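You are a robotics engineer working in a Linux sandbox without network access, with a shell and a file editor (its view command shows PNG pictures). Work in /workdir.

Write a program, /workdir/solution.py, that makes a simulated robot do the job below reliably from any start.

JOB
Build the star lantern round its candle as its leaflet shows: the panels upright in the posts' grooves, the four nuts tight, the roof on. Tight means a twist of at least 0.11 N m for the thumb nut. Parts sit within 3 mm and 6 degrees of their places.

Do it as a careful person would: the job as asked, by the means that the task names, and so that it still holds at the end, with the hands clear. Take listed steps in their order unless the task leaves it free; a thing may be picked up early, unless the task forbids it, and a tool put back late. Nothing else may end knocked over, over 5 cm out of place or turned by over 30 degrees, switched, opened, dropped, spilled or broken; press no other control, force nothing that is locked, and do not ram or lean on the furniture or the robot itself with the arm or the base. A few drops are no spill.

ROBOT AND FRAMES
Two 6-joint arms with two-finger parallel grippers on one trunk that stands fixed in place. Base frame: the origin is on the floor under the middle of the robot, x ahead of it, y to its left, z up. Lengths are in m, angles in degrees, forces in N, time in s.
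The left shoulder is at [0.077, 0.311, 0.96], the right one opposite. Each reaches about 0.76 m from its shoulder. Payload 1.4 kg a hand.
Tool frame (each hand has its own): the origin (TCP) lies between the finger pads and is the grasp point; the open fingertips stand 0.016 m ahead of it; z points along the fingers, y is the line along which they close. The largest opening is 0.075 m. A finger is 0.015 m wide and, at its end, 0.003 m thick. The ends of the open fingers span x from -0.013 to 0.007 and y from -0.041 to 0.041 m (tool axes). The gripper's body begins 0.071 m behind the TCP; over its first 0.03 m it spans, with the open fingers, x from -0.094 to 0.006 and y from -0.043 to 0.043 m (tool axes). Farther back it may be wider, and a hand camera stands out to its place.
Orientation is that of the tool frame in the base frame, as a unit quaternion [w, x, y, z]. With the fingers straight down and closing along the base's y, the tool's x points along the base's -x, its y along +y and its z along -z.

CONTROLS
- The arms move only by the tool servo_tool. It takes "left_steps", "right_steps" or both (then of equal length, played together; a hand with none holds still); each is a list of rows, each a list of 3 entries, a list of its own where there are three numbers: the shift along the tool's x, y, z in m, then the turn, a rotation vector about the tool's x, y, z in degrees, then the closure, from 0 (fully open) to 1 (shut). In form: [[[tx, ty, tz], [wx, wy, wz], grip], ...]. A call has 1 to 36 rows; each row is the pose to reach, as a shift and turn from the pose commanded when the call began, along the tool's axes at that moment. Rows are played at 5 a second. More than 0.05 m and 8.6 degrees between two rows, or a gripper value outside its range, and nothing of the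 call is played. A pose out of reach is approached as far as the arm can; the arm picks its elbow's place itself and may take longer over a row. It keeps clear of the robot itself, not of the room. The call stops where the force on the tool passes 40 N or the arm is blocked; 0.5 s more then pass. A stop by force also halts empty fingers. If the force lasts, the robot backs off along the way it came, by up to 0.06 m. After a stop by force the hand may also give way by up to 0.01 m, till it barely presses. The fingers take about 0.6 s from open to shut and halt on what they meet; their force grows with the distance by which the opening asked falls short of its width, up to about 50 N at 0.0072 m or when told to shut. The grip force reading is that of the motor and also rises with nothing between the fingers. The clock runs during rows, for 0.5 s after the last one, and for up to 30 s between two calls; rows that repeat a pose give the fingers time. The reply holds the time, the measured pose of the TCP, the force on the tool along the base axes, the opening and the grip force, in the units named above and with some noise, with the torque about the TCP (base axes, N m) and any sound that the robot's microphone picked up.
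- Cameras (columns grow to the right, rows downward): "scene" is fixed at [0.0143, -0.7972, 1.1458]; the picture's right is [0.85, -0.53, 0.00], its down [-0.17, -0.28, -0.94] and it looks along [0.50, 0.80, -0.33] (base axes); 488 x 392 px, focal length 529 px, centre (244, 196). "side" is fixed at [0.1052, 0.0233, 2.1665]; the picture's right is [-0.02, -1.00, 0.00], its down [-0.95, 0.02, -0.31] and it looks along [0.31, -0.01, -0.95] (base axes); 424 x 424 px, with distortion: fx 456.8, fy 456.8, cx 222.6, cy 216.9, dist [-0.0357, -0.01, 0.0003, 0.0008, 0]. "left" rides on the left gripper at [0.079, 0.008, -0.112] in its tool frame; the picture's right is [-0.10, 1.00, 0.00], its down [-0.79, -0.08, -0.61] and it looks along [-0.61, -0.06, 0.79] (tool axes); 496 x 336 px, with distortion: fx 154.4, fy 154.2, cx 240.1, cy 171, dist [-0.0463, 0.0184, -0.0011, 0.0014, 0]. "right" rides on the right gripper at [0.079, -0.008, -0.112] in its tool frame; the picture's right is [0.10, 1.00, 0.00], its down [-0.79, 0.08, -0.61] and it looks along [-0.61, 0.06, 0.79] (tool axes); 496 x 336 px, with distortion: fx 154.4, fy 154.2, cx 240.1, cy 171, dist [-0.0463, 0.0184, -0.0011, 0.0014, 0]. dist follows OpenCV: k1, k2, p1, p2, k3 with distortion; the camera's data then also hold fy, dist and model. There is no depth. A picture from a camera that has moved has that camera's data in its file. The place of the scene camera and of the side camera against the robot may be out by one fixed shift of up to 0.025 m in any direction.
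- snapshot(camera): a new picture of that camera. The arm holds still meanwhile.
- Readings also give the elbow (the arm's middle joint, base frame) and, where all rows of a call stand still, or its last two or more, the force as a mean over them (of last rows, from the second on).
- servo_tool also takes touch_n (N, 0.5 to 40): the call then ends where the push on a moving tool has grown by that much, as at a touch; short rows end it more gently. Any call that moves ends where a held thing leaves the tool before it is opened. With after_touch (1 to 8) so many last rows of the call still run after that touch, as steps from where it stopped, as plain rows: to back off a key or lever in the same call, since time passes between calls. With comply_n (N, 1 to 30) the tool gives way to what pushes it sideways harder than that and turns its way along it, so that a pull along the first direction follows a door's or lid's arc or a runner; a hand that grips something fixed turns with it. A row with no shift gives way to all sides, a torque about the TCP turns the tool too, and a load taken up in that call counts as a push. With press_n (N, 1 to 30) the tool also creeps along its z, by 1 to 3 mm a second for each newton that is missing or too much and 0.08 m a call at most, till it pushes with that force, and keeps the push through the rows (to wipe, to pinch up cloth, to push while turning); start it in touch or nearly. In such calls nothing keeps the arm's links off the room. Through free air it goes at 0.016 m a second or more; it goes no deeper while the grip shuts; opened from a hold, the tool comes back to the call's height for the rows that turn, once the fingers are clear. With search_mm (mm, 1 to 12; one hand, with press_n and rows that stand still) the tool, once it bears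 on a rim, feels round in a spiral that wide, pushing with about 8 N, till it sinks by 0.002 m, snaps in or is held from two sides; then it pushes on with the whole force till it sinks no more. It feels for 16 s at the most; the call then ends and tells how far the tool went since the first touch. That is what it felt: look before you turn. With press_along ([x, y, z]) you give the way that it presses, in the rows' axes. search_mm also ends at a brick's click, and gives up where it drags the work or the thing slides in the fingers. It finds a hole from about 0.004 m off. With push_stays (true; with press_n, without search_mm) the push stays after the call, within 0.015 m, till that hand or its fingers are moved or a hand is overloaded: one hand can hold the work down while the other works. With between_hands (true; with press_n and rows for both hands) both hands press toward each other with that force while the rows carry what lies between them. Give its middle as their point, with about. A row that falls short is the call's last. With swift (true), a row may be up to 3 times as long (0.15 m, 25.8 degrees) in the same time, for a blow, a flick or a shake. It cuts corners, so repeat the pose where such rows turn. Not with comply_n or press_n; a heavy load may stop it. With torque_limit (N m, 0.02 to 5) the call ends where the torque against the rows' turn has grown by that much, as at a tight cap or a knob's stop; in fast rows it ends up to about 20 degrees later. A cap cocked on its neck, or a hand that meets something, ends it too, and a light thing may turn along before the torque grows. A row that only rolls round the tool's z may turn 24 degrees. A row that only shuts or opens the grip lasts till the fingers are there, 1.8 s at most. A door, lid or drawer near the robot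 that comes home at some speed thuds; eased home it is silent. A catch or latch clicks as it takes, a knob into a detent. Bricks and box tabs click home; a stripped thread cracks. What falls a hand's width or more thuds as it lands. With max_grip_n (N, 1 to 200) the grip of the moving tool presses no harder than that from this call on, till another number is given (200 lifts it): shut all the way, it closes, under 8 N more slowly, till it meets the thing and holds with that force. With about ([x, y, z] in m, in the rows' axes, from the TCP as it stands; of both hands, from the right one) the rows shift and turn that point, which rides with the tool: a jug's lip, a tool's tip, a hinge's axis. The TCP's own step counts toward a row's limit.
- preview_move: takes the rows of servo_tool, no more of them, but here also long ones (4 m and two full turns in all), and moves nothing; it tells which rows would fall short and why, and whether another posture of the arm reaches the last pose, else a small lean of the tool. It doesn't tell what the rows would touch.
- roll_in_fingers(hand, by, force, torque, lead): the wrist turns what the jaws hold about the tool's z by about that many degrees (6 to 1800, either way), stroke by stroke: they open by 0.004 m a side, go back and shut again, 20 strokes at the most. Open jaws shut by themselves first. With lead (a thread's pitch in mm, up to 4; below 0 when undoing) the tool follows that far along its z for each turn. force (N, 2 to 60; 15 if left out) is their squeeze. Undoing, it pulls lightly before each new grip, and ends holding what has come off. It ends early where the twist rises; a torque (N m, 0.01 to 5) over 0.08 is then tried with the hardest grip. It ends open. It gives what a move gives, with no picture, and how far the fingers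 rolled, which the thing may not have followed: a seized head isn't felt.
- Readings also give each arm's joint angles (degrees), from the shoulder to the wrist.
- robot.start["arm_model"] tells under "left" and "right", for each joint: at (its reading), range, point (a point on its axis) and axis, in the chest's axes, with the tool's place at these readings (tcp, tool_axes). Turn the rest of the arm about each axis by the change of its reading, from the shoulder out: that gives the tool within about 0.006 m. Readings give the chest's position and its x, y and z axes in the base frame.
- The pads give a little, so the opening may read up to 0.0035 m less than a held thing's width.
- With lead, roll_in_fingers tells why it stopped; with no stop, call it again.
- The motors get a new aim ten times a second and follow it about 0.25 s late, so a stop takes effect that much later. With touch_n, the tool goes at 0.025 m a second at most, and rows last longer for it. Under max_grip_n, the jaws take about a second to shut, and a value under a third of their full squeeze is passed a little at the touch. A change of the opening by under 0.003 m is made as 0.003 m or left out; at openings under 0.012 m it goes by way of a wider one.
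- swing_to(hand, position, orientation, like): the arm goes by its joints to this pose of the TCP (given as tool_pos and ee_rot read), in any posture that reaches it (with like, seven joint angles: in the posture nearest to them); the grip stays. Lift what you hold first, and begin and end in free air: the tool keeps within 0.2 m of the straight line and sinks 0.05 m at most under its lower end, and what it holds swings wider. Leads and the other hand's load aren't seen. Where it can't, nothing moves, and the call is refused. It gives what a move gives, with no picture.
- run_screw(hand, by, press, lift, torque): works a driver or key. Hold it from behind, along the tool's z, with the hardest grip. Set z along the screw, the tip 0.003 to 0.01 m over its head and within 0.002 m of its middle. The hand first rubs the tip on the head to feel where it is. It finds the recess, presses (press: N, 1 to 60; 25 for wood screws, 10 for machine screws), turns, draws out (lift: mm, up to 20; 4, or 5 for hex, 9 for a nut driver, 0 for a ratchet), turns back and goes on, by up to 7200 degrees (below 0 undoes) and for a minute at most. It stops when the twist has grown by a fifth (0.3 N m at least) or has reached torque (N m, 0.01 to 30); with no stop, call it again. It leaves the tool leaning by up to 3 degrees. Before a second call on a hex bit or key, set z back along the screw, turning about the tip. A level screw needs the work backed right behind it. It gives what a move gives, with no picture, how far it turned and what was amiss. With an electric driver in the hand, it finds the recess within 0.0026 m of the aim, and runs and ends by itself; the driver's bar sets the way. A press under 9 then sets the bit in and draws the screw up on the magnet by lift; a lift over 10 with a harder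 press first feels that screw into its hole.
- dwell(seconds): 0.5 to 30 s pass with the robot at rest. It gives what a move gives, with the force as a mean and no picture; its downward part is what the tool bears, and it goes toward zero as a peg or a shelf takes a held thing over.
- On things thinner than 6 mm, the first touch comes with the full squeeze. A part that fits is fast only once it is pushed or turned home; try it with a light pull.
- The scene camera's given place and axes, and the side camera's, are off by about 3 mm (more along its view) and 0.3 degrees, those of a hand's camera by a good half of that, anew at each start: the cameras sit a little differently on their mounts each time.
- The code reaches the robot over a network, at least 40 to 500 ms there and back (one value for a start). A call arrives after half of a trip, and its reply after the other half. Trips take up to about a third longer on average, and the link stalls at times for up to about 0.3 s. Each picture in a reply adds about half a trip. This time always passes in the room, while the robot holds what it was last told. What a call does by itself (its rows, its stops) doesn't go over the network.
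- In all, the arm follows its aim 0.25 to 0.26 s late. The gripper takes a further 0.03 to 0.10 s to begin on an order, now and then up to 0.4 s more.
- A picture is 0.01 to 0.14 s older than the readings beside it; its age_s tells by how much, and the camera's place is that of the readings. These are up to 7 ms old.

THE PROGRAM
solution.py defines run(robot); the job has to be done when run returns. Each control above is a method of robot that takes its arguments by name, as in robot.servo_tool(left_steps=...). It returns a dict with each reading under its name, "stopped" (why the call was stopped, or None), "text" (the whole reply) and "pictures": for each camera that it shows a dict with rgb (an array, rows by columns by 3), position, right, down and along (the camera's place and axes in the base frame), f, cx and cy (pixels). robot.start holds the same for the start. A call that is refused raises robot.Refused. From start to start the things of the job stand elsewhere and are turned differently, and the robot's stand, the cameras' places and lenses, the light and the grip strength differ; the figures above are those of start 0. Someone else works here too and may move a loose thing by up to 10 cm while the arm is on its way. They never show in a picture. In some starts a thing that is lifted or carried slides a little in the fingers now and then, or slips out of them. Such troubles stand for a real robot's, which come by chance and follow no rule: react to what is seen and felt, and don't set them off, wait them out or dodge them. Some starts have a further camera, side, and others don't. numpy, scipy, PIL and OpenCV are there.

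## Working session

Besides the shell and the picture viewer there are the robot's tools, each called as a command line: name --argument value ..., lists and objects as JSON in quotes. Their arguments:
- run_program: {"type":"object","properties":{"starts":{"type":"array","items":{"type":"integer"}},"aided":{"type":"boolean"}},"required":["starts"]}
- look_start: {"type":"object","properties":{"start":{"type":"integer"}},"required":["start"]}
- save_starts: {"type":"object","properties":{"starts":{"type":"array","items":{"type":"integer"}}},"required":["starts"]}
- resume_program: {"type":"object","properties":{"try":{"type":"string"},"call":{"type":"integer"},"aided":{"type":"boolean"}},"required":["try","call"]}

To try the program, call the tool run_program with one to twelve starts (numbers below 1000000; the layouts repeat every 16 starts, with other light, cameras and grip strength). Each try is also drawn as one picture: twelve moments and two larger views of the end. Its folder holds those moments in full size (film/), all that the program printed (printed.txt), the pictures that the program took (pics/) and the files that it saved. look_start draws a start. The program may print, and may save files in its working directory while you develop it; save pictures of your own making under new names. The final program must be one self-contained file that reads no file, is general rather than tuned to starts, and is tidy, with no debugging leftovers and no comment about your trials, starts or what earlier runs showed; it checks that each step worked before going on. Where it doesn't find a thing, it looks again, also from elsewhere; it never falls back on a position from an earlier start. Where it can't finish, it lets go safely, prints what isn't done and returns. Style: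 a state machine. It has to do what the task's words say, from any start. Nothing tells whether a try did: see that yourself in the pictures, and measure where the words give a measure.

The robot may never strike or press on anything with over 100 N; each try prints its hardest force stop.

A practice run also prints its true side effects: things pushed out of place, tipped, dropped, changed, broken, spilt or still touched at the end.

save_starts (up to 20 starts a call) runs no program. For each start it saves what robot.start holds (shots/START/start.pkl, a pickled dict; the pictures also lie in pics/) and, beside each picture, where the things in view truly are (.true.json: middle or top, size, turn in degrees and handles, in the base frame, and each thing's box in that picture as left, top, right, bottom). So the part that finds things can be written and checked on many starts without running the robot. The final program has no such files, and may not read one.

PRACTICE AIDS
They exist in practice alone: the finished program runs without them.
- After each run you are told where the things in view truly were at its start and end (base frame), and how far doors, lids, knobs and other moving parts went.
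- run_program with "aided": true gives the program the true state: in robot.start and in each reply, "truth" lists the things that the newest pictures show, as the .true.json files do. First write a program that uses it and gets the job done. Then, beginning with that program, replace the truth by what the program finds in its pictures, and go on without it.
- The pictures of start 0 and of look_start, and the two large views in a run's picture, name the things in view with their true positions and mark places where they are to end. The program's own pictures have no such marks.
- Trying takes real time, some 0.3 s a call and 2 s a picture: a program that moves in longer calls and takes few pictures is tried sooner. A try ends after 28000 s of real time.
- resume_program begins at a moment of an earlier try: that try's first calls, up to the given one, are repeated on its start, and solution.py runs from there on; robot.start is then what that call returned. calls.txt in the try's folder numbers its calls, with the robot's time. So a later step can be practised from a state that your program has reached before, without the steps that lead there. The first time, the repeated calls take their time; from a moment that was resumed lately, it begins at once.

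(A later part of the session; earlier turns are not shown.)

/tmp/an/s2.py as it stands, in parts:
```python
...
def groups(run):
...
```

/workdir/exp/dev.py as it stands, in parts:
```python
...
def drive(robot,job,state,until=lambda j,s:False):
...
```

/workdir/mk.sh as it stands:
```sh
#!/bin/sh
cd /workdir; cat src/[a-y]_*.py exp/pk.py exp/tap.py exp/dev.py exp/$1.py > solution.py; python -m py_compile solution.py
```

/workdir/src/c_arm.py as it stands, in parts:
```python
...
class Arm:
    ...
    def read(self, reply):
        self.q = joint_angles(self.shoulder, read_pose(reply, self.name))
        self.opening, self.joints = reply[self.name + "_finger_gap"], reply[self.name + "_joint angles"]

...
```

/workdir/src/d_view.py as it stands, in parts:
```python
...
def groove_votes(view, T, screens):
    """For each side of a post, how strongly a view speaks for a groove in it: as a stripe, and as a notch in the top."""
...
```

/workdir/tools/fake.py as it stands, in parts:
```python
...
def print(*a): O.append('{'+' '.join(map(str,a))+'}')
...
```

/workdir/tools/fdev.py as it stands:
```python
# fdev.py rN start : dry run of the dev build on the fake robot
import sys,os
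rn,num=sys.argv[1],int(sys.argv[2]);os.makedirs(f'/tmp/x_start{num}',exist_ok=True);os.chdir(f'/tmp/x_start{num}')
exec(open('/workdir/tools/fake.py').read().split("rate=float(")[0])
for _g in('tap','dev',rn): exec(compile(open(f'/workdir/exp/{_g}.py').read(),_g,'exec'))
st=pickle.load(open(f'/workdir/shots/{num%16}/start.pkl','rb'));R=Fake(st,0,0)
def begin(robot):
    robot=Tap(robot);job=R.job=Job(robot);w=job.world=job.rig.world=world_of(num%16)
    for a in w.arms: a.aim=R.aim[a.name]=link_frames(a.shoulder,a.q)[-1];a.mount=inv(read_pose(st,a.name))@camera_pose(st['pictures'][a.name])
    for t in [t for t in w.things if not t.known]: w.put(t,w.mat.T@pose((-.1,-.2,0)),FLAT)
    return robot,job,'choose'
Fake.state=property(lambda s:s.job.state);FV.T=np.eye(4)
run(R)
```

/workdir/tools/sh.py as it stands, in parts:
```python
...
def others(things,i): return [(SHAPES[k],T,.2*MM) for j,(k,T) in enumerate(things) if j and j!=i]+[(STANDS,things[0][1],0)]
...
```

```bash
cd /workdir && cat /tmp/an/h3.py | head -50; cat /tmp/an/s2.py | head -40; cat /tmp/an/fa.txt | tail -n +4; pgrep -af fake.py
```

```text
import sys;B=sys.argv[1:];sys.argv=['x']
exec(open('/tmp/an/s2.py').read())
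res=[];rng=np.random.default_rng(0)
for run in B:
    prev=None;pv=[]
    for n,views,things,cur,state,held,arms in groups('014_start'+run):
        first=state!=prev;prev=state
        if state=='inspect':
            pv=views if first else pv+views
            if len(pv)!=2: continue
            views=pv
        elif not(state=='take' and first): continue
        if held or cur is None or things[cur][0]=='base': continue
        kind,T=things[cur];sh=SHAPES[kind];scr=others(things,cur)
        def m(X): return (sum(tone_match(v,sh,X,v.screens+scr)[0] for v in views),*merit(views,sh,X,scr))
        far=lambda X:norm((X-T)[:3,3])*1e3
        for trial in range(3):
            a=rng.uniform(0,6.3);S=nudged(T,np.r_[np.array([np.cos(a),np.sin(a)])*rng.uniform(.015,.06),0,0,0,rng.normal(0,.1)]) if trial else T
            R=refine(views,sh,S,scr,PUSH,REACHES);h,t=m(S),m(R)
            if t[1]>h[1]+.15*abs(h[1])+4 and t[2]>=max(.2,h[2]): S,h=R,t
            res.append((run,n,state,kind,trial,far(S),*h))
pickle.dump(res,open(f'/tmp/an/h3_{B[0]}.pkl','wb'))
import sys;A=sys.argv[1:];sys.argv=['x'];__name__='m'
exec(open('/workdir/tools/sh.py').read())
import re
def groups(run):
    "looks as (n, views, things, cur, state, held)"
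    info={int(m[1]):(len(m[2]),' in[' in m[3]) for m in re.finditer(r'look#(\d+) (\w+)(.*)',open(f'/workdir/runs/{run}/out.txt').read())}
    P={e[0]:e for e in stream(f'/workdir/runs/{run}/poses.pkl')};V={}
    for n,v,things,cur,state in looks(run):
        V[n]=v
        if n in info and things:
            k,held=info[n];yield n,[V[i] for i in range(n-k+1,n+1)],things,cur,state,held,P[n][4]
            V.clear()
if A and A[0]=='go':
    res=[];rng=np.random.default_rng(0)
    for run in A[1:]:
        for n,views,things,cur,state,held,arms in groups('014_start'+run):
            if not held or cur is None: continue
            kind,T=things[cur];sh=SHAPES[kind];scr=others(things,cur);tool=min((F[6] for F,o in arms),key=lambda F:norm(F[:3,3]-apply(T,sh.centre)))
            for trial in (0,1):
                d=np.zeros(6)
                if trial: d=np.r_[rng.normal(0,4*MM),0,rng.normal(0,4*MM),0,rng.normal(0,7*DEG),0]
                S=tool@nudged(np.eye(4),d)@inv(tool)@T
                R=refine(views,sh,S,scr,SLIDE,(14,9,6,3.5,2,1.5),tool[:3,:3])
                far=lambda X:np.linalg.norm(apply(X,sh.tips)-apply(T,sh.tips),axis=1).mean()*1e3
                res.append((run,n,kind,state,len(views),trial,far(S),far(R),*merit(views,sh,S,scr),*merit(views,sh,R,scr)))
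    pickle.dump(res,open(f'/tmp/an/s2_{A[1]}.pkl','wb'))
8132 timeout 570 python tools/fake.py 0.02 16 17 18 19 20 21 22 23
```

```bash
cd /workdir && export OMP_NUM_THREADS=1 OPENBLAS_NUM_THREADS=1; cat > /tmp/an/v1.py <<'EOF'
import sys;B=sys.argv[1:];sys.argv=['x']
exec(open('/tmp/an/s2.py').read())
for run in B:
    prev=None;o='';last=None
    for n,views,things,cur,state,held,arms in groups('014_start'+run):
        first=state!=prev;prev=state
        if cur is None or things[cur][0]!='post': continue
        if not(state=='inspect' or (first and state in('take','align','release'))): continue
        if first and state=='inspect': o+=f'\n{run} #{n} '
        v=sum(groove_votes(x,things[cur][1],others(things,cur)) for x in views);d=v[:2]-v[2:]
        o+=f' {state[:2]}({d[0]:.0f},{d[1]:.0f})'
    print(o,flush=True)
EOF
timeout 500 python /tmp/an/v1.py 44 40 34 32 39 43 45 47 41 38 35 37 | grep .; cat /tmp/an/fa.txt | tail -n +4
```

```text
40 #388  in(6,6) in(6,6) ta(3,3) al(6,9) al(6,9) re(6,9)
32 #84  in(6,3) in(3,3) ta(3,6) al(6,6) re(-1,4)
32 #127  in(6,4) in(3,3) ta(3,6) al(6,9) re(1,5)
39 #126  in(6,6) in(3,3) ta(6,3) al(9,3) al(9,6) re(6,4)
39 #184  in(6,3) in(6,4) ta(3,6) al(6,6) re(5,6)
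43 #84  in(6,6) in(6,6) ta(3,6) al(6,6) re(9,5)
43 #126  in(6,6) in(6,6) ta(6,3) al(6,6) re(6,1)
45 #111  in(3,6) in(6,3) ta(6,3) al(6,6) re(6,8)
45 #148  in(6,3) in(6,3) ta(3,6) al(6,9) re(2,8)
47 #145  in(6,6) in(6,6) ta(3,3) al(6,6) re(4,7)
47 #178  in(3,6) in(3,6) ta(3,6) al(6,6) re(2,5)
41 #63  in(0,3) in(6,0) ta(3,-6) al(3,-9) re(1,-8)
41 #103  in(6,3) in(6,6) ta(3,3) al(9,3) re(9,3)
41 #143  in(6,6) in(6,4) ta(3,3) al(3,9) al(3,9) re(6,8)
41 #213  in(-6,6) in(-3,3) ta(6,0) al(5,6) al(5,6) al(6,6) re(8,2)
41 #325  in(6,6) in(3,2) ta(6,0) al(6,6) al(6,6) al(9,6) re(7,-1)
38 #134  in(0,6) in(6,6) ta(3,0)
38 #141  in(6,3) in(0,3) ta(3,0)
38 #161  in(6,6) in(3,3) ta(3,6) al(6,6) re(7,5)
38 #195  in(6,3) in(3,6) ta(3,6) al(3,3) al(4,3) re(2,9)
38 #280  in(3,3) in(4,6) ta(3,3) al(3,6) re(2,9)
38 #322  in(6,3) in(3,6) ta(3,3) al(6,3) re(7,2)
35 #149  in(6,6) in(3,6) ta(6,3) al(9,6) re(7,6)
35 #189  in(6,3) in(6,3) ta(-6,3) al(-9,6) re(-5,8)
35 #225  in(6,6) in(6,6) ta(3,6) al(6,9) re(5,9)
35 #263  in(6,3) in(3,6) ta(6,0) al(6,3) re(7,8)
37 #127  in(6,6) in(6,6) ta(6,3) al(9,6) re(6,7)
37 #164  in(6,3) in(6,4) ta(3,6) al(6,9) re(10,10)
37 #210  in(6,3) in(3,3) ta(0,3) re(3,2)
37 #232  in(3,6) in(6,4) ta(6,3) al(3,6) re(5,7)
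37 #276  in(6,4) in(6,6) ta(6,3) al(6,4) re(9,6)
19 cup~L(22/6) base~L(10/10) @367,67,1 cup0L(18/18) cand0L(6/6) post3L(0/0) STOP {setback in take: stop} post3L(0/0) STOP {setback in release: stop} post0L(6/6) post2L(12/12) post1L(12/12) pane3L(0/0) pane2L(0/0) pane0L(6/6) pane1L(8/6)s6 STOP {setback in take: stop} pane1L(8/6)s6 fram0R(6/6) STOP {setback in carry: stop} >0 nut0R(0/0) <l228> STOP {setback in screw: stop} <l228> nut1R(6/6) <l228> nut3R(12/12) SLIP tilt180 {setback in lift: slip} nut~R(0/0) STOP {setback in inspect: stop} nut3R(12/12) <l228> nut~L(0/0) SLIP tilt0 {setback in carry: slip} nut2L(0/0) <l228> STOP {setback in screw: stop} <l228> roof0R(12/12) {the lantern is built} | t=2294 n=1042 cpu=61 mem=215
20 cand~L(0/0) base~L(0/0) STOP {setback in take: stop} base~L(0/0) @411,127,0 cup0L(18/18) cand0L(6/6) STOP {setback in inspect: stop} post2L(0/0) post3L(0/0) post1L(18/18) post0L(18/18) pane2L(0/0) pane0L(12/12) pane1L(25/24)s6 pane3L(30/30)E35 fram0R(24/24) STOP {setback in inspect: stop} nut1L(0/0) STOP {setback in take: stop} nut2L(12/12) <l228> STOP {setback in screw: stop} <l228> STOP {setback in tighten: stop} <l228> nut3R(12/12) <l228> STOP {setback in inspect: stop} nut0L(24/24) <l228> STOP STOP {setback in tighten: stop} nut1L(0/0) SLIP tilt0 {setback in lift: slip} nut1L(0/0) <l228> STOP STOP {setback in tighten: stop} <l228> STOP STOP {setback in screw: stop} STOP {setback in recover: stop} <l228> roof0R(30/30) {the lantern is built} | t=2306 n=1056 cpu=29 mem=215
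```

```bash
cd /workdir && pkill -f fake.py; cat > exp/r3.py <<'EOF'
def run(robot):
    robot,job,state=begin(robot);t0=_time.time();drive(robot,job,state,lambda j,s:_time.time()-t0>10800)
EOF
export OMP_NUM_THREADS=1 OPENBLAS_NUM_THREADS=1; python tools/fdev.py r3 1 2>&1 | tail -5; tail -25 /tmp/x_start1/out.txt | cut -c1-200; ./mk.sh r3; cp -r src src_016
df -h /workdir | tail -1; du -sh runs
```

```text
#879 t=0 r=28 cpu=29 inspect roof
   look#881 r m[0.50 0.80 500.00]
   look#883 r m[0.50 0.80 500.00]
#883 t=0 r=28 cpu=29 plan roof
#883 t=0 r=28 cpu=29 take roof right seat=0 at[419 -206 771] tilt0 yaw175 tool 30/30 slant0 open28 stop0
   look#886 r grasp[-0.0 0.0 -45.0 0.0 0.0 0.0] m[0.50 0.80 500.00]
   look#888 r grasp[-0.0 0.0 -0.0 0.0 0.0 0.0] m[0.50 0.80 500.00]
#889 t=0 r=28 cpu=29 lift roof
   move#890 [] [1.4 -345.2 -77.5] aim[-0.0 0.0 0.0] F[0 0 -1]
   move#891 [0.0] [1.4 -345.2 -81.5] aim[-0.0 -0.0 0.0] F[0 0 -1]
   look#892 r goal[1.4 -345.2 -81.5 -0.0 0.0 -5.0] in[0.0 -0.0 0.0 0.0 -0.0 0.0] gap15.5 m[0.50 0.80 500.00]
#892 t=0 r=28 cpu=29 carry roof seat=0
#894 t=0 r=28 cpu=29 align roof
   look#897 rl goal[0.0 0.0 30.0 0.0 0.0 -0.0] in[0.0 -0.0 0.0 0.0 -0.0 0.0] gap15.5 m[0.50 0.80 500.00]
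   look#900 rl goal[0.0 0.0 11.0 -0.0 0.0 -0.0] in[0.0 -0.0 0.0 0.0 -0.0 0.0] gap15.5 m[0.50 0.80 500.00]
#900 t=0 r=28 cpu=30 insert roof
   move#901 [1.2] [-0.0 0.0 -2.0] aim[0.0 0.0 -0.0] F[0 0 -1]
   look#903 rl goal[-0.0 0.0 -2.0 0.0 0.0 -0.0] in[0.0 -0.0 0.0 0.0 -0.0 0.0] gap15.5 m[0.50 0.80 500.00]
#903 t=0 r=28 cpu=30 release roof
   look#908 lr goal[-0.0 0.0 -2.0 0.0 0.0 -0.0] m[0.50 0.80 500.00]
#908 t=0 r=28 cpu=30 check roof
#908 t=0 r=28 cpu=30 choose roof
#908 t=0 r=28 cpu=30 finish roof
the lantern is built
end 910 None
/dev/vda        252G  8.8G   73G  11% /
3.2G	runs
```

run_program --starts '[48,49,50,51,52,53,56,57,58,59,62,63]' --aided true

```text
start 48: the program ran to its end; ended at 3441 s after 1360 calls; force stops 0; side effects: none; picture: runs/016_start48/film.png
truly, at the start (base frame, m): lantern base middle [0.569, -0.149, 0.807], turned -121.0 degrees; candle cup middle [0.43, -0.051, 0.757], turned -159.0 degrees; battery candle middle [0.412, 0.316, 0.769], turned -164.0 degrees; grooved post middle [0.515, 0.16, 0.791], turned -90.0 degrees; star panel middle [0.514, 0.27, 0.793], turned -90.0 degrees; grooved post middle [0.515, 0.1, 0.791], turned 0.0 degrees; star panel middle [0.556, 0.27, 0.793], turned -90.0 degrees; grooved post middle [0.59, 0.16, 0.791], turned -90.0 degrees; star panel middle [0.598, 0.27, 0.793], turned -90.0 degrees; grooved post middle [0.59, 0.1, 0.791], turned -180.0 degrees; star panel middle [0.64, 0.27, 0.793], turned -90.0 degrees; top frame middle [0.605, -0.32, 0.762], turned -90.0 degrees; lantern roof middle [0.43, -0.422, 0.769], turned -155.0 degrees; thumb nut middle [0.44, -0.296, 0.757], turned 120.0 degrees; thumb nut middle [0.46, -0.118, 0.757], turned -100.0 degrees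; thumb nut middle [0.459, 0.073, 0.757], turned 152.0 degrees
truly, at the end (base frame, m): lantern base middle [0.409, 0.113, 0.807], turned -98.0 degrees; candle cup middle [0.41, 0.113, 0.771], turned -155.0 degrees; battery candle middle [0.41, 0.113, 0.786], turned 161.0 degrees; grooved post middle [0.374, 0.161, 0.805], turned -98.0 degrees; star panel middle [0.368, 0.119, 0.807], turned -98.0 degrees; grooved post middle [0.362, 0.077, 0.805], turned -8.0 degrees; star panel middle [0.416, 0.155, 0.807], turned -8.0 degrees; grooved post middle [0.457, 0.149, 0.805], turned 172.0 degrees; star panel middle [0.451, 0.107, 0.807], turned -98.0 degrees; grooved post middle [0.445, 0.066, 0.805], turned 82.0 degrees; star panel middle [0.404, 0.072, 0.807], turned 172.0 degrees; top frame middle [0.41, 0.114, 0.852], turned -8.0 degrees; lantern roof middle [0.418, -0.425, 0.768], turned -166.0 degrees; thumb nut middle [0.445, 0.066, 0.864], turned -24.0 degrees; thumb nut middle [0.457, 0.149, 0.864], turned -55.0 degrees; thumb nut middle [0.362, 0.077, 0.864], turned 163.0 degrees

start 49: the program ran to its end; ended at 165 s after 47 calls; force stops 0; side effects: none; picture: runs/016_start49/film.png
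truly, at the start (base frame, m): lantern base middle [0.569, 0.148, 0.807], turned -107.0 degrees; candle cup middle [0.43, 0.345, 0.757], turned -149.0 degrees; battery candle middle [0.353, 0.424, 0.769], turned -132.0 degrees; grooved post middle [0.514, 0.323, 0.791], turned -88.0 degrees; star panel middle [0.51, 0.433, 0.793], turned -88.0 degrees; grooved post middle [0.516, 0.263, 0.791], turned 2.0 degrees; star panel middle [0.552, 0.434, 0.793], turned -88.0 degrees; grooved post middle [0.589, 0.325, 0.791], turned -88.0 degrees; star panel middle [0.594, 0.435, 0.793], turned -88.0 degrees; grooved post middle [0.591, 0.265, 0.791], turned -178.0 degrees; star panel middle [0.636, 0.436, 0.793], turned -88.0 degrees; top frame middle [0.618, -0.154, 0.762], turned -88.0 degrees; lantern roof middle [0.419, -0.206, 0.771], turned 177.0 degrees; thumb nut middle [0.429, 0.239, 0.757], turned -2.0 degrees; thumb nut middle [0.509, 0.046, 0.757], turned 55.0 degrees; thumb nut middle [0.372, 0.289, 0.757], turned -92.0 degrees
truly, at the end (base frame, m): lantern base middle [0.569, 0.148, 0.807], turned -107.0 degrees; candle cup middle [0.43, 0.345, 0.757], turned -149.0 degrees; battery candle middle [0.353, 0.424, 0.769], turned -132.0 degrees; grooved post middle [0.514, 0.323, 0.791], turned -88.0 degrees; star panel middle [0.51, 0.433, 0.793], turned -88.0 degrees; grooved post middle [0.516, 0.263, 0.791], turned 2.0 degrees; star panel middle [0.552, 0.434, 0.793], turned -88.0 degrees; grooved post middle [0.589, 0.325, 0.791], turned -88.0 degrees; star panel middle [0.594, 0.435, 0.793], turned -88.0 degrees; grooved post middle [0.591, 0.265, 0.791], turned -178.0 degrees; star panel middle [0.636, 0.436, 0.793], turned -88.0 degrees; top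 frame middle [0.618, -0.154, 0.762], turned -88.0 degrees; lantern roof middle [0.419, -0.206, 0.771], turned 177.0 degrees; thumb nut middle [0.429, 0.239, 0.757], turned -2.0 degrees; thumb nut middle [0.509, 0.046, 0.757], turned 55.0 degrees; thumb nut middle [0.372, 0.289, 0.757], turned -92.0 degrees

start 50: the program ran to its end; ended at 2743 s after 1184 calls; force stops 0; side effects: none; picture: runs/016_start50/film.png
truly, at the start (base frame, m): lantern base middle [0.505, 0.02, 0.807], turned -90.0 degrees; candle cup middle [0.326, 0.25, 0.757], turned -21.0 degrees; battery candle middle [0.615, 0.444, 0.756], turned 9.0 degrees; grooved post middle [0.465, 0.21, 0.791], turned -90.0 degrees; star panel middle [0.464, 0.32, 0.793], turned -90.0 degrees; grooved post middle [0.465, 0.15, 0.791], turned 0.0 degrees; star panel middle [0.506, 0.32, 0.793], turned -90.0 degrees; grooved post middle [0.54, 0.21, 0.791], turned -90.0 degrees; star panel middle [0.548, 0.32, 0.793], turned -90.0 degrees; grooved post middle [0.54, 0.15, 0.791], turned -180.0 degrees; star panel middle [0.59, 0.32, 0.793], turned -90.0 degrees; top frame middle [0.555, -0.27, 0.762], turned -90.0 degrees; lantern roof middle [0.424, -0.239, 0.771], turned 10.0 degrees; thumb nut middle [0.325, 0.122, 0.757], turned -109.0 degrees; thumb nut middle [0.438, -0.31, 0.757], turned 167.0 degrees; thumb nut middle [0.46, -0.075, 0.757], turned 167.0 degrees
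truly, at the end (base frame, m): lantern base middle [0.365, 0.001, 0.807], turned -103.0 degrees; candle cup middle [0.365, 0.001, 0.771], turned -66.0 degrees; battery candle middle [0.365, 0.0, 0.786], turned -37.0 degrees; grooved post middle [0.334, 0.052, 0.805], turned -103.0 degrees; star panel middle [0.375, 0.042, 0.807], turned 166.0 degrees; grooved post middle [0.315, -0.03, 0.805], turned -14.0 degrees; star panel middle [0.325, 0.011, 0.807], turned 77.0 degrees; grooved post middle [0.416, 0.032, 0.805], turned 167.0 degrees; star panel middle [0.355, -0.04, 0.807], turned 167.0 degrees; grooved post middle [0.396, -0.05, 0.805], turned 75.0 degrees; star panel middle [0.406, -0.009, 0.807], turned -104.0 degrees; top frame middle [0.366, 0.001, 0.852], turned -13.0 degrees; lantern roof middle [0.366, 0.001, 0.871], turned -103.0 degrees; thumb nut middle [0.416, 0.032, 0.864], turned -136.0 degrees; thumb nut middle [0.396, -0.05, 0.864], turned 160.0 degrees; thumb nut middle [0.315, -0.03, 0.864], turned 155.0 degrees

start 51: the program ran to its end; ended at 2841 s after 1212 calls; force stops 0; side effects: none; picture: runs/016_start51/film.png
truly, at the start (base frame, m): lantern base middle [0.522, 0.017, 0.807], turned -17.0 degrees; candle cup middle [0.299, 0.091, 0.755], turned -144.0 degrees; battery candle middle [0.393, 0.315, 0.769], turned 117.0 degrees; grooved post middle [0.464, 0.177, 0.791], turned -89.0 degrees; star panel middle [0.461, 0.287, 0.793], turned -89.0 degrees; grooved post middle [0.465, 0.117, 0.791], turned 1.0 degrees; star panel middle [0.503, 0.287, 0.793], turned -89.0 degrees; grooved post middle [0.539, 0.178, 0.791], turned -89.0 degrees; star panel middle [0.545, 0.288, 0.793], turned -89.0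 degrees; grooved post middle [0.54, 0.118, 0.791], turned -179.0 degrees; star panel middle [0.587, 0.289, 0.793], turned -89.0 degrees; top frame middle [0.563, -0.302, 0.762], turned -89.0 degrees; lantern roof middle [0.329, -0.203, 0.771], turned 108.0 degrees; thumb nut middle [0.335, -0.317, 0.757], turned 55.0 degrees; thumb nut middle [0.471, -0.131, 0.757], turned -86.0 degrees; thumb nut middle [0.468, -0.215, 0.757], turned 101.0 degrees
truly, at the end (base frame, m): lantern base middle [0.369, 0.047, 0.807], turned -100.0 degrees; battery candle middle [0.368, 0.047, 0.786], turned 94.0 degrees; grooved post middle [0.335, 0.096, 0.805], turned -100.0 degrees; star panel middle [0.328, 0.054, 0.807], turned -100.0 degrees; grooved post middle [0.321, 0.013, 0.805], turned -10.0 degrees; star panel middle [0.376, 0.088, 0.807], turned -10.0 degrees; grooved post middle [0.418, 0.081, 0.805], turned 170.0 degrees; star panel middle [0.361, 0.005, 0.807], turned -10.0 degrees; grooved post middle [0.403, -0.002, 0.805], turned 80.0 degrees; star panel middle [0.411, 0.04, 0.807], turned -100.0 degrees; top frame middle [0.37, 0.047, 0.852], turned -10.0 degrees; lantern roof middle [0.37, 0.047, 0.871], turned 79.0 degrees; thumb nut middle [0.418, 0.081, 0.864], turned -65.0 degrees; thumb nut middle [0.403, -0.002, 0.864], turned 58.0 degrees; thumb nut middle [0.335, 0.096, 0.864], turned 14.0 degrees; thumb nut middle [0.321, 0.013, 0.864], turned 41.0 degrees

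start 52: the program ran to its end; ended at 1070 s after 507 calls; force stops 0; side effects: none; picture: runs/016_start52/film.png
truly, at the start (base frame, m): lantern base middle [0.475, 0.14, 0.807], turned 151.0 degrees; candle cup middle [0.45, -0.07, 0.757], turned -8.0 degrees; battery candle middle [0.363, 0.113, 0.769], turned 91.0 degrees; grooved post middle [0.512, 0.313, 0.791], turned -90.0 degrees; star panel middle [0.511, 0.423, 0.793], turned -90.0 degrees; grooved post middle [0.512, 0.253, 0.791], turned 0.0 degrees; star panel middle [0.553, 0.423, 0.793], turned -90.0 degrees; grooved post middle [0.587, 0.313, 0.791], turned -90.0 degrees; star panel middle [0.595, 0.423, 0.793], turned -90.0 degrees; grooved post middle [0.587, 0.253, 0.791], turned 180.0 degrees; star panel middle [0.637, 0.423, 0.793], turned -90.0 degrees; top frame middle [0.601, -0.167, 0.762], turned -90.0 degrees; lantern roof middle [0.411, -0.238, 0.771], turned -88.0 degrees; thumb nut middle [0.414, -0.143, 0.757], turned 160.0 degrees; thumb nut middle [0.525, 0.007, 0.757], turned -149.0 degrees; thumb nut middle [0.564, 0.02, 0.757], turned 47.0 degrees
truly, at the end (base frame, m): lantern base middle [0.413, 0.119, 0.807], turned -180.0 degrees; candle cup middle [0.413, 0.119, 0.771], turned 10.0 degrees; battery candle middle [0.413, 0.119, 0.786], turned 94.0 degrees; grooved post middle [0.37, 0.16, 0.805], turned -90.0 degrees; star panel middle [0.371, 0.118, 0.807], turned -89.0 degrees; grooved post middle [0.455, 0.161, 0.805], turned 180.0 degrees; star panel middle [0.413, 0.161, 0.807], turned 1.0 degrees; grooved post middle [0.371, 0.076, 0.805], turned 0.0 degrees; star panel middle [0.455, 0.119, 0.807], turned 90.0 degrees; grooved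 post middle [0.455, 0.076, 0.805], turned 90.0 degrees; star panel middle [0.638, 0.423, 0.793], turned -90.0 degrees; top frame middle [0.601, -0.167, 0.762], turned -90.0 degrees; lantern roof middle [0.411, -0.238, 0.771], turned -88.0 degrees; thumb nut middle [0.414, -0.143, 0.757], turned 160.0 degrees; thumb nut middle [0.525, 0.007, 0.757], turned -149.0 degrees; thumb nut middle [0.564, 0.02, 0.757], turned 47.0 degrees

start 53: the program ran to its end; ended at 3305 s after 1400 calls; force stops 0; side effects: none; picture: runs/016_start53/film.png
truly, at the start (base frame, m): lantern base middle [0.526, 0.139, 0.807], turned -142.0 degrees; candle cup middle [0.365, 0.05, 0.757], turned -27.0 degrees; battery candle middle [0.401, 0.133, 0.769], turned 63.0 degrees; grooved post middle [0.515, 0.31, 0.791], turned -90.0 degrees; star panel middle [0.514, 0.42, 0.793], turned -90.0 degrees; grooved post middle [0.515, 0.25, 0.791], turned 0.0 degrees; star panel middle [0.556, 0.42, 0.793], turned -90.0 degrees; grooved post middle [0.59, 0.31, 0.791], turned -90.0 degrees; star panel middle [0.598, 0.42, 0.793], turned -90.0 degrees; grooved post middle [0.59, 0.25, 0.791], turned -180.0 degrees; star panel middle [0.64, 0.42, 0.793], turned -90.0 degrees; top frame middle [0.605, -0.17, 0.762], turned -90.0 degrees; lantern roof middle [0.381, -0.195, 0.771], turned 75.0 degrees; thumb nut middle [0.463, 0.319, 0.757], turned -124.0 degrees; thumb nut middle [0.343, 0.143, 0.751], turned -126.0 degrees; thumb nut middle [0.505, -0.122, 0.757], turned -153.0 degrees
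truly, at the end (base frame, m): lantern base middle [0.419, 0.119, 0.807], turned 169.0 degrees; battery candle middle [0.42, 0.119, 0.786], turned -138.0 degrees; grooved post middle [0.385, 0.168, 0.805], turned -101.0 degrees; star panel middle [0.378, 0.127, 0.807], turned -101.0 degrees; grooved post middle [0.468, 0.152, 0.805], turned 169.0 degrees; star panel middle [0.46, 0.111, 0.807], turned 79.0 degrees; grooved post middle [0.369, 0.085, 0.805], turned -11.0 degrees; star panel middle [0.428, 0.16, 0.807], turned 169.0 degrees; grooved post middle [0.453, 0.07, 0.805], turned 79.0 degrees; star panel middle [0.412, 0.078, 0.807], turned 169.0 degrees; top frame middle [0.42, 0.12, 0.852], turned -11.0 degrees; lantern roof middle [0.419, 0.12, 0.871], turned 79.0 degrees; thumb nut middle [0.468, 0.152, 0.864], turned -166.0 degrees; thumb nut middle [0.385, 0.168, 0.864], turned -178.0 degrees; thumb nut middle [0.452, 0.07, 0.864], turned -23.0 degrees; thumb nut middle [0.37, 0.085, 0.864], turned 145.0 degrees

start 56: the program ran to its end; ended at 1415 s after 552 calls; force stops 0; side effects: lantern candle on the floor; picture: runs/016_start56/film.png
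truly, at the start (base frame, m): lantern base middle [0.517, -0.112, 0.807], turned 146.0 degrees; candle cup middle [0.411, 0.253, 0.756], turned 21.0 degrees; battery candle middle [0.299, -0.203, 0.769], turned 55.0 degrees; grooved post middle [0.456, 0.058, 0.791], turned -90.0 degrees; star panel middle [0.455, 0.168, 0.793], turned -90.0 degrees; grooved post middle [0.456, -0.002, 0.791], turned 0.0 degrees; star panel middle [0.497, 0.168, 0.793], turned -90.0 degrees; grooved post middle [0.531, 0.058, 0.791], turned -90.0 degrees; star panel middle [0.539, 0.168, 0.793], turned -90.0 degrees; grooved post middle [0.531, -0.002, 0.791], turned -180.0 degrees; star panel middle [0.581, 0.169, 0.793], turned -90.0 degrees; top frame middle [0.547, -0.422, 0.762], turned -90.0 degrees; lantern roof middle [0.31, -0.468, 0.771], turned 2.0 degrees; thumb nut middle [0.33, -0.076, 0.757], turned 100.0 degrees; thumb nut middle [0.314, -0.311, 0.757], turned -134.0 degrees; thumb nut middle [0.386, -0.347, 0.757], turned -116.0 degrees
truly, at the end (base frame, m): lantern base middle [0.356, 0.123, 0.807], turned 180.0 degrees; candle cup middle [0.356, 0.123, 0.771], turned -113.0 degrees; battery candle middle [0.61, -1.299, 0.017], turned 111.0 degrees; grooved post middle [0.456, 0.058, 0.791], turned -90.0 degrees; star panel middle [0.455, 0.168, 0.793], turned -90.0 degrees; grooved post middle [0.456, -0.002, 0.791], turned 0.0 degrees; star panel middle [0.497, 0.168, 0.793], turned -90.0 degrees; grooved post middle [0.531, 0.058, 0.791], turned -90.0 degrees; star panel middle [0.539, 0.168, 0.793], turned -90.0 degrees; grooved post middle [0.531, -0.002, 0.791], turned -180.0 degrees; star panel middle [0.581, 0.169, 0.793], turned -90.0 degrees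; top frame middle [0.547, -0.422, 0.762], turned -90.0 degrees; lantern roof middle [0.31, -0.468, 0.771], turned 2.0 degrees; thumb nut middle [0.33, -0.076, 0.757], turned 100.0 degrees; thumb nut middle [0.314, -0.311, 0.757], turned -134.0 degrees; thumb nut middle [0.386, -0.347, 0.757], turned -116.0 degrees

start 57: the program ran to its end; ended at 3819 s after 1438 calls; force stops 0; side effects: none; picture: runs/016_start57/film.png
truly, at the start (base frame, m): lantern base middle [0.498, -0.019, 0.807], turned 95.0 degrees; candle cup middle [0.385, -0.02, 0.757], turned -132.0 degrees; battery candle middle [0.438, 0.251, 0.769], turned 114.0 degrees; grooved post middle [0.514, 0.154, 0.791], turned -91.0 degrees; star panel middle [0.515, 0.264, 0.793], turned -91.0 degrees; grooved post middle [0.513, 0.094, 0.791], turned -1.0 degrees; star panel middle [0.557, 0.263, 0.793], turned -91.0 degrees; grooved post middle [0.589, 0.153, 0.791], turned -91.0 degrees; star panel middle [0.599, 0.263, 0.793], turned -91.0 degrees; grooved post middle [0.588, 0.093, 0.791], turned 179.0 degrees; star panel middle [0.641, 0.262, 0.793], turned -91.0 degrees; top frame middle [0.594, -0.327, 0.762], turned -91.0 degrees; lantern roof middle [0.538, -0.2, 0.771], turned -101.0 degrees; thumb nut middle [0.386, -0.326, 0.757], turned -59.0 degrees; thumb nut middle [0.453, -0.156, 0.757], turned 114.0 degrees; thumb nut middle [0.553, 0.091, 0.757], turned -18.0 degrees
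truly, at the end (base frame, m): lantern base middle [0.412, 0.125, 0.807], turned 85.0 degrees; candle cup middle [0.411, 0.124, 0.771], turned -122.0 degrees; battery candle middle [0.411, 0.124, 0.786], turned -81.0 degrees; grooved post middle [0.374, 0.171, 0.805], turned -96.0 degrees; star panel middle [0.37, 0.129, 0.807], turned 84.0 degrees; grooved post middle [0.366, 0.087, 0.805], turned -5.0 degrees; star panel middle [0.454, 0.121, 0.807], turned -95.0 degrees; grooved post middle [0.458, 0.162, 0.805], turned 175.0 degrees; star panel middle [0.408, 0.082, 0.807], turned 174.0 degrees; grooved post middle [0.45, 0.079, 0.805], turned 85.0 degrees; star panel middle [0.415, 0.166, 0.807], turned 174.0 degrees; top frame middle [0.411, 0.125, 0.852], turned -5.0 degrees; lantern roof middle [0.538, -0.201, 0.771], turned -101.0 degrees; thumb nut middle [0.458, 0.162, 0.864], turned -37.0 degrees; thumb nut middle [0.45, 0.079, 0.864], turned 115.0 degrees; thumb nut middle [0.374, 0.17, 0.864], turned -98.0 degrees

start 58: the program ran to its end; ended at 1443 s after 526 calls; force stops 0; side effects: none; picture: runs/016_start58/film.png
truly, at the start (base frame, m): lantern base middle [0.527, 0.039, 0.807], turned -112.0 degrees; candle cup middle [0.377, 0.124, 0.757], turned 14.0 degrees; battery candle middle [0.46, 0.17, 0.769], turned 63.0 degrees; grooved post middle [0.506, 0.25, 0.791], turned -89.0 degrees; star panel middle [0.503, 0.359, 0.793], turned -89.0 degrees; grooved post middle [0.507, 0.19, 0.791], turned 1.0 degrees; star panel middle [0.545, 0.36, 0.793], turned -89.0 degrees; grooved post middle [0.581, 0.251, 0.791], turned -89.0 degrees; star panel middle [0.587, 0.361, 0.793], turned -89.0 degrees; grooved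 post middle [0.582, 0.191, 0.791], turned -179.0 degrees; star panel middle [0.629, 0.362, 0.793], turned -89.0 degrees; top frame middle [0.605, -0.229, 0.762], turned -89.0 degrees; lantern roof middle [0.433, -0.194, 0.771], turned -14.0 degrees; thumb nut middle [0.368, -0.114, 0.757], turned 3.0 degrees; thumb nut middle [0.551, -0.315, 0.757], turned 147.0 degrees; thumb nut middle [0.521, -0.072, 0.757], turned 77.0 degrees
truly, at the end (base frame, m): lantern base middle [0.423, 0.106, 0.816], turned 78.0 degrees; candle cup middle [0.377, 0.124, 0.757], turned 13.0 degrees; battery candle middle [0.424, 0.275, 0.766], turned 177.0 degrees; grooved post middle [0.506, 0.25, 0.791], turned -89.0 degrees; star panel middle [0.503, 0.359, 0.793], turned -89.0 degrees; grooved post middle [0.507, 0.19, 0.791], turned 1.0 degrees; star panel middle [0.545, 0.36, 0.793], turned -89.0 degrees; grooved post middle [0.581, 0.251, 0.791], turned -89.0 degrees; star panel middle [0.587, 0.361, 0.793], turned -89.0 degrees; grooved post middle [0.582, 0.191, 0.791], turned -179.0 degrees; star panel middle [0.629, 0.362, 0.793], turned -89.0 degrees; top frame middle [0.605, -0.229, 0.762], turned -89.0 degrees; lantern roof middle [0.433, -0.194, 0.771], turned -14.0 degrees; thumb nut middle [0.368, -0.114, 0.757], turned 3.0 degrees; thumb nut middle [0.551, -0.315, 0.757], turned 147.0 degrees; thumb nut middle [0.521, -0.072, 0.757], turned 77.0 degrees

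start 59: the program ran to its end; ended at 1770 s after 772 calls; force stops 0; side effects: none; picture: runs/016_start59/film.png
truly, at the start (base frame, m): lantern base middle [0.422, 0.205, 0.807], turned -4.0 degrees; candle cup middle [0.307, -0.001, 0.757], turned 33.0 degrees; battery candle middle [0.254, 0.115, 0.769], turned 35.0 degrees; grooved post middle [0.365, 0.36, 0.791], turned -90.0 degrees; star panel middle [0.364, 0.47, 0.793], turned -90.0 degrees; grooved post middle [0.365, 0.3, 0.791], turned 0.0 degrees; star panel middle [0.406, 0.47, 0.793], turned -90.0 degrees; grooved post middle [0.44, 0.36, 0.791], turned -90.0 degrees; star panel middle [0.448, 0.47, 0.793], turned -90.0 degrees; grooved post middle [0.44, 0.3, 0.791], turned -180.0 degrees; star panel middle [0.49, 0.47, 0.793], turned -90.0 degrees; top frame middle [0.455, -0.12, 0.762], turned -90.0 degrees; lantern roof middle [0.339, -0.186, 0.771], turned -120.0 degrees; thumb nut middle [0.186, -0.11, 0.748], turned 36.0 degrees; thumb nut middle [0.274, -0.102, 0.757], turned -86.0 degrees; thumb nut middle [0.384, 0.057, 0.757], turned -141.0 degrees
truly, at the end (base frame, m): lantern base middle [0.267, -0.001, 0.807], turned -1.0 degrees; candle cup middle [0.267, 0.0, 0.771], turned -102.0 degrees; battery candle middle [0.267, 0.001, 0.786], turned 18.0 degrees; grooved post middle [0.31, 0.04, 0.805], turned -180.0 degrees; star panel middle [0.268, 0.041, 0.807], turned 179.0 degrees; grooved post middle [0.226, 0.042, 0.805], turned -91.0 degrees; star panel middle [0.225, 0.001, 0.807], turned 89.0 degrees; grooved post middle [0.224, -0.042, 0.805], turned -2.0 degrees; star panel middle [0.309, -0.002, 0.807], turned 89.0 degrees; grooved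 post middle [0.308, -0.043, 0.805], turned 89.0 degrees; star panel middle [0.542, 0.474, 0.758], turned -90.0 degrees; top frame middle [0.455, -0.12, 0.762], turned -90.0 degrees; lantern roof middle [0.339, -0.186, 0.771], turned -120.0 degrees; thumb nut middle [0.186, -0.11, 0.748], turned 36.0 degrees; thumb nut middle [0.274, -0.102, 0.757], turned -86.0 degrees; thumb nut middle [0.384, 0.057, 0.757], turned -141.0 degrees

start 62: the program ran to its end; ended at 3374 s after 1554 calls; force stops 0; side effects: none; picture: runs/016_start62/film.png
truly, at the start (base frame, m): lantern base middle [0.561, -0.124, 0.807], turned 65.0 degrees; candle cup middle [0.406, 0.006, 0.757], turned -148.0 degrees; battery candle middle [0.462, 0.083, 0.769], turned -104.0 degrees; grooved post middle [0.507, 0.136, 0.791], turned -90.0 degrees; star panel middle [0.506, 0.246, 0.793], turned -90.0 degrees; grooved post middle [0.507, 0.076, 0.791], turned 0.0 degrees; star panel middle [0.548, 0.246, 0.793], turned -90.0 degrees; grooved post middle [0.582, 0.136, 0.791], turned -90.0 degrees; star panel middle [0.59, 0.246, 0.793], turned -90.0 degrees; grooved post middle [0.582, 0.076, 0.791], turned -180.0 degrees; star panel middle [0.632, 0.246, 0.793], turned -90.0 degrees; top frame middle [0.597, -0.344, 0.762], turned -90.0 degrees; lantern roof middle [0.362, -0.362, 0.771], turned 93.0 degrees; thumb nut middle [0.366, -0.139, 0.757], turned 58.0 degrees; thumb nut middle [0.472, -0.334, 0.757], turned 144.0 degrees; thumb nut middle [0.458, -0.296, 0.757], turned -81.0 degrees
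truly, at the end (base frame, m): lantern base middle [0.406, 0.129, 0.807], turned 85.0 degrees; candle cup middle [0.407, 0.129, 0.771], turned -142.0 degrees; battery candle middle [0.407, 0.129, 0.786], turned -34.0 degrees; grooved post middle [0.369, 0.175, 0.805], turned -95.0 degrees; star panel middle [0.365, 0.133, 0.807], turned -95.0 degrees; grooved post middle [0.361, 0.091, 0.805], turned -5.0 degrees; star panel middle [0.41, 0.171, 0.807], turned -6.0 degrees; grooved post middle [0.452, 0.167, 0.805], turned 175.0 degrees; star panel middle [0.448, 0.125, 0.807], turned -95.0 degrees; grooved post middle [0.444, 0.083, 0.805], turned 85.0 degrees; star panel middle [0.402, 0.087, 0.807], turned 175.0 degrees; top frame middle [0.407, 0.129, 0.852], turned -5.0 degrees; lantern roof middle [0.407, 0.129, 0.871], turned 175.0 degrees; thumb nut middle [0.36, 0.091, 0.864], turned 139.0 degrees; thumb nut middle [0.368, 0.174, 0.864], turned 166.0 degrees; thumb nut middle [0.452, 0.167, 0.864], turned -135.0 degrees

start 63: the program ran to its end; ended at 2681 s after 1219 calls; force stops 0; side effects: none; picture: runs/016_start63/film.png
truly, at the start (base frame, m): lantern base middle [0.503, -0.072, 0.807], turned -92.0 degrees; candle cup middle [0.426, 0.256, 0.757], turned 138.0 degrees; battery candle middle [0.523, 0.196, 0.769], turned -92.0 degrees; grooved post middle [0.522, 0.153, 0.791], turned -89.0 degrees; star panel middle [0.52, 0.263, 0.793], turned -89.0 degrees; grooved post middle [0.523, 0.093, 0.791], turned 1.0 degrees; star panel middle [0.562, 0.263, 0.793], turned -89.0 degrees; grooved post middle [0.597, 0.154, 0.791], turned -89.0 degrees; star panel middle [0.604, 0.264, 0.793], turned -89.0 degrees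; grooved post middle [0.598, 0.094, 0.791], turned -179.0 degrees; star panel middle [0.646, 0.264, 0.793], turned -89.0 degrees; top frame middle [0.617, -0.326, 0.762], turned -89.0 degrees; lantern roof middle [0.381, -0.336, 0.771], turned 4.0 degrees; thumb nut middle [0.503, -0.197, 0.757], turned 156.0 degrees; thumb nut middle [0.455, 0.044, 0.757], turned 167.0 degrees; thumb nut middle [0.403, -0.438, 0.748], turned -123.0 degrees
truly, at the end (base frame, m): lantern base middle [0.43, 0.134, 0.807], turned -105.0 degrees; candle cup middle [0.431, 0.133, 0.771], turned 104.0 degrees; battery candle middle [0.431, 0.133, 0.786], turned -54.0 degrees; grooved post middle [0.4, 0.185, 0.805], turned -104.0 degrees; star panel middle [0.39, 0.145, 0.807], turned -105.0 degrees; grooved post middle [0.379, 0.104, 0.805], turned -15.0 degrees; star panel middle [0.442, 0.175, 0.807], turned -15.0 degrees; grooved post middle [0.481, 0.164, 0.805], turned 164.0 degrees; star panel middle [0.471, 0.123, 0.807], turned -104.0 degrees; grooved post middle [0.461, 0.082, 0.805], turned 76.0 degrees; star panel middle [0.42, 0.093, 0.807], turned 165.0 degrees; top frame middle [0.431, 0.134, 0.852], turned -15.0 degrees; lantern roof middle [0.432, 0.135, 0.871], turned 75.0 degrees; thumb nut middle [0.46, 0.083, 0.864], turned -180.0 degrees; thumb nut middle [0.379, 0.104, 0.864], turned -172.0 degrees; thumb nut middle [0.481, 0.164, 0.864], turned -142.0 degrees
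```

```bash
cd /workdir
for s in 48 49 50 51 52 53 56 57 58 59 62 63; do echo "== $s $(tail -1 runs/016_start$s/out.txt) $(grep '^#' runs/016_start$s/out.txt | tail -1 | cut -c1-50)"; grep -B0 -E "^setback|CRASH|not done|is built" runs/016_start$s/out.txt | sed 's/setback in //' | uniq -c | cut -c4-130; done
```

```text
== 48 end 1360 None #1359 t=3435 r=8493 cpu=227 finish roof
   1 align: the frame does not come to rest over its seat
   1 --
   1 insert: the nut does not go in
   1 --
   1 insert: the nut does not go in
   1 --
   1 insert: the nut does not go in
   1 --
   1 redirect: there is no place for the nut
   1 --
   1 redirect: there is no place for the roof
   1 --
   1 redirect: there is no place for the roof
   1 --
   1 redirect: there is no place for the roof
   1 --
   1 redirect: there is no place for the roof
   1 --
   1 redirect: there is no place for the roof
   1 --
   1 redirect: there is no place for the roof
   1 --
   1 redirect: there is no place for the roof
   1 --
   1 redirect: there is no place for the roof
   1 --
   1 redirect: there is no place for the roof
   1 --
   1 redirect: there is no place for the roof
   1 --
   1 not done: 1 roof
== 49 end 47 inspect #47 t=165 r=396 cpu=91 inspect cup
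   1 take: there is no free way
   1 --
   1 take: there is no free way
   1 --
   1 take: there is no free way
   1 --
   1 take: there is no free way
   1 --
   1 CRASH Traceback (most recent call last):
== 50 end 1184 None #1182 t=2735 r=6318 cpu=197 finish roof
   1 inspect: the candle is not where it was
   1 --
   1 insert: the panel does not go in
   1 --
   1 the lantern is built
== 51 end 1212 None #1210 t=2832 r=7080 cpu=195 finish roof
   1 take: the cup is not where it was
   1 --
   1 take: the candle is not where it was
   1 --
   1 the lantern is built
== 52 end 507 None #505 t=1064 r=2374 cpu=111 finish panel
   1 insert: the panel does not go in
   1 --
   1 insert: the panel has slid in the fingers
   1 --
   1 redirect: there is no place for the panel
   1 --
   1 redirect: there is no place for the panel
   1 --
   1 redirect: there is no place for the panel
   1 --
   1 redirect: there is no place for the panel
   1 --
   1 redirect: there is no place for the panel
   1 --
   1 redirect: there is no place for the panel
   1 --
   1 redirect: there is no place for the panel
   1 --
   1 redirect: there is no place for the panel
   1 --
   1 redirect: there is no place for the panel
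   1 --
   1 let_go: the left arm fell short
   1 --
   1 not done: 2 panel, 1 frame, 4 nut, 1 roof
== 53 end 1400 None #1398 t=3298 r=8749 cpu=199 finish roof
   1 tighten: the nut does not get tight
   1 --
   1 tighten: the nut does not get tight
   1 --
   1 tighten: the nut does not get tight
   1 --
   1 the lantern is built
== 56 end 552 None #551 t=1410 r=2181 cpu=263 finish candle
   1 check: the cup has not come home
   1 --
   1 align: the cup has slid in the fingers
   1 --
   1 inspect: the candle is not where it was
   1 --
   1 inspect: the candle is not where it was
   1 --
   1 search: a candle is nowhere to be seen
   1 --
   1 inspect: the candle is not where it was
   1 --
   1 inspect: the candle is not where it was
   1 --
   1 search: a candle is nowhere to be seen
   1 --
   1 inspect: the candle is not where it was
   1 --
   1 inspect: the candle is not where it was
   1 --
   1 search: a candle is nowhere to be seen
   1 --
   1 not done: 1 candle, 4 post, 4 panel, 1 frame, 4 nut, 1 roof
== 57 end 1438 None #1437 t=3815 r=10141 cpu=208 finish nut
   1 align: the panel does not come to rest over its seat
   1 --
   1 take: the nut is not where it was
   1 --
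   1 tighten: the nut does not get tight
   1 --
   1 tighten: the nut does not get tight
   1 --
   1 tighten: the nut does not get tight
   1 --
   1 tighten: the nut does not get tight
   1 --
   1 tighten: the nut does not get tight
   1 --
   1 tighten: the nut does not get tight
   1 --
   1 tighten: the nut does not get tight
   1 --
   1 tighten: the nut does not get tight
   1 --
   1 not done: 1 nut, 1 roof
== 58 end 526 None #525 t=1437 r=2074 cpu=216 finish cup
   1 take: the cup is not where it was
   1 --
   1 search: a cup is nowhere to be seen
   1 --
   1 carry: stopped in row 11 (left hand): the held thing left the tool; the commanded pose is now the measured one
   1 --
   1 search: a cup is nowhere to be seen
   1 --
   1 search: a cup is nowhere to be seen
   1 --
   1 inspect: the cup is not where it was
   1 --
   1 search: a cup is nowhere to be seen
   1 --
   1 search: a cup is nowhere to be seen
   1 --
   1 search: a cup is nowhere to be seen
   1 --
   1 search: a cup is nowhere to be seen
   1 --
   1 not done: 1 cup, 1 candle, 4 post, 4 panel, 1 frame, 4 nut, 1 roof
== 59 end 772 None #770 t=1763 r=3728 cpu=151 finish panel
   1 take: the cup is not where it was
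   1 --
   1 release: the cup is not where it was
   1 --
   1 carry: the left arm fell short
   1 --
   1 recover: the left arm fell short
   1 --
   1 recover: the left arm fell short
   1 --
   1 recover: the left arm fell short
   1 --
   1 recover: the left arm fell short
   1 --
   1 insert: the panel does not go in
   1 --
   1 insert: the panel does not go in
   1 --
   1 insert: the panel does not go in
   1 --
   1 insert: the panel does not go in
   1 --
   1 insert: the panel does not go in
   1 --
   1 insert: the panel does not go in
   1 --
   1 redirect: there is no place for the panel
   1 --
   1 redirect: there is no place for the panel
   1 --
   1 redirect: there is no place for the panel
   1 --
   1 redirect: there is no place for the panel
   1 --
   1 not done: 1 panel, 1 frame, 4 nut, 1 roof
== 62 end 1554 None #1552 t=3361 r=8551 cpu=261 finish roof
   1 check: the panel has not come home
   1 --
   1 insert: the panel does not go in
   1 --
   1 align: out of reach
   1 --
   1 carry: stopped in row 5 (right hand): the held thing left the tool; the commanded pose is now the measured one
   1 --
   1 align: out of reach
   1 --
   1 align: the base is not where it was
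   1 --
   1 align: the base is not where it was
   1 --
   1 align: the base is not where it was
   1 --
   1 insert: the roof does not go in
   1 --
   1 insert: the roof does not go in
   1 --
   1 insert: the roof does not go in
   1 --
   1 the lantern is built
== 63 end 1219 None #1217 t=2671 r=6671 cpu=182 finish roof
   1 insert: the panel does not go in
   1 --
   1 the lantern is built
```

```bash
cd /workdir && cut -c1-190 runs/016_start49/out.txt | tail -48
```

```text
#43 t=112 r=299 cpu=46 take nut left seat=None at[503 50 759] tilt0 yaw-6 tool 0/0 slant0 open29 stop0
setback in take: there is no free way
#44 t=120 r=312 cpu=49 recover nut
#44 t=120 r=312 cpu=49 choose nut
#44 t=120 r=312 cpu=49 inspect base
   follow base [0.0 0.0 0.0 0.0 0.0 0.0] m[0.00 0.00 0.00 0.00]
#44 t=120 r=326 cpu=59 plan base
#44 t=120 r=326 cpu=59 take base left seat=None at[563 154 809] tilt0 yaw71 tool 0/0 slant0 open16 stop0
setback in take: there is no free way
#45 t=135 r=339 cpu=61 recover base
#45 t=135 r=339 cpu=61 choose base
#45 t=135 r=339 cpu=61 inspect base
   follow base [0.0 0.0 0.0 0.0 0.0 0.0] m[0.00 0.00 0.00 0.00]
#45 t=135 r=353 cpu=73 plan base
#45 t=135 r=353 cpu=73 take base left seat=None at[563 154 809] tilt0 yaw71 tool 0/0 slant0 open16 stop0
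setback in take: there is no free way
#46 t=150 r=368 cpu=75 recover base
#46 t=150 r=368 cpu=75 choose base
#46 t=150 r=368 cpu=76 inspect base
   follow base [0.0 0.0 0.0 0.0 0.0 0.0] m[0.00 0.00 0.00 0.00]
#46 t=150 r=381 cpu=88 plan base
#46 t=150 r=381 cpu=88 take base left seat=None at[563 154 809] tilt0 yaw71 tool 10/10 slant0 open16 stop0
setback in take: there is no free way
#47 t=165 r=396 cpu=91 recover base
#47 t=165 r=396 cpu=91 choose base
#47 t=165 r=396 cpu=91 inspect cup
CRASH Traceback (most recent call last):
  File "solution.py", line 2659, in drive
    try: state=job.step(state)
               ~~~~~~~~^^^^^^^
  File "solution.py", line 1919, in step
    return getattr(self, state)()
           ~~~~~~~~~~~~~~~~~~~~^^
  File "solution.py", line 2122, in inspect
    Finder(world, views).find([thing], middle - 0.02, middle + 0.02, 0.7)
    ~~~~~~~~~~~~~~~~~~~~~~~~~^^^^^^^^^^^^^^^^^^^^^^^^^^^^^^^^^^^^^^^^^^^^
  File "solution.py", line 1271, in find
    for middle, turns in self.guesses(kind, np.array(low), np.array(high)):
                         ~~~~~~~~~~~~^^^^^^^^^^^^^^^^^^^^^^^^^^^^^^^^^^^^^
  File "solution.py", line 1202, in guesses
    volume = np.array([np.pad(tone_map(self.views, masks, apply(self.mat, floor + UP * level), tone)[0], pad)
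                              ~~~~~~~~^^^^^^^^^^^^^^^^^^^^^^^^^^^^^^^^^^^^^^^^^^^^^^^^^^^^^^^^^^^^^^
  File "solution.py", line 1126, in tone_map
    return (total / weights).astype(np.float32), weights
           ^^^^^^^^^^^^^^^^^^^^^^^^
AttributeError: 'float' object has no attribute 'astype'

end 47 inspect
```

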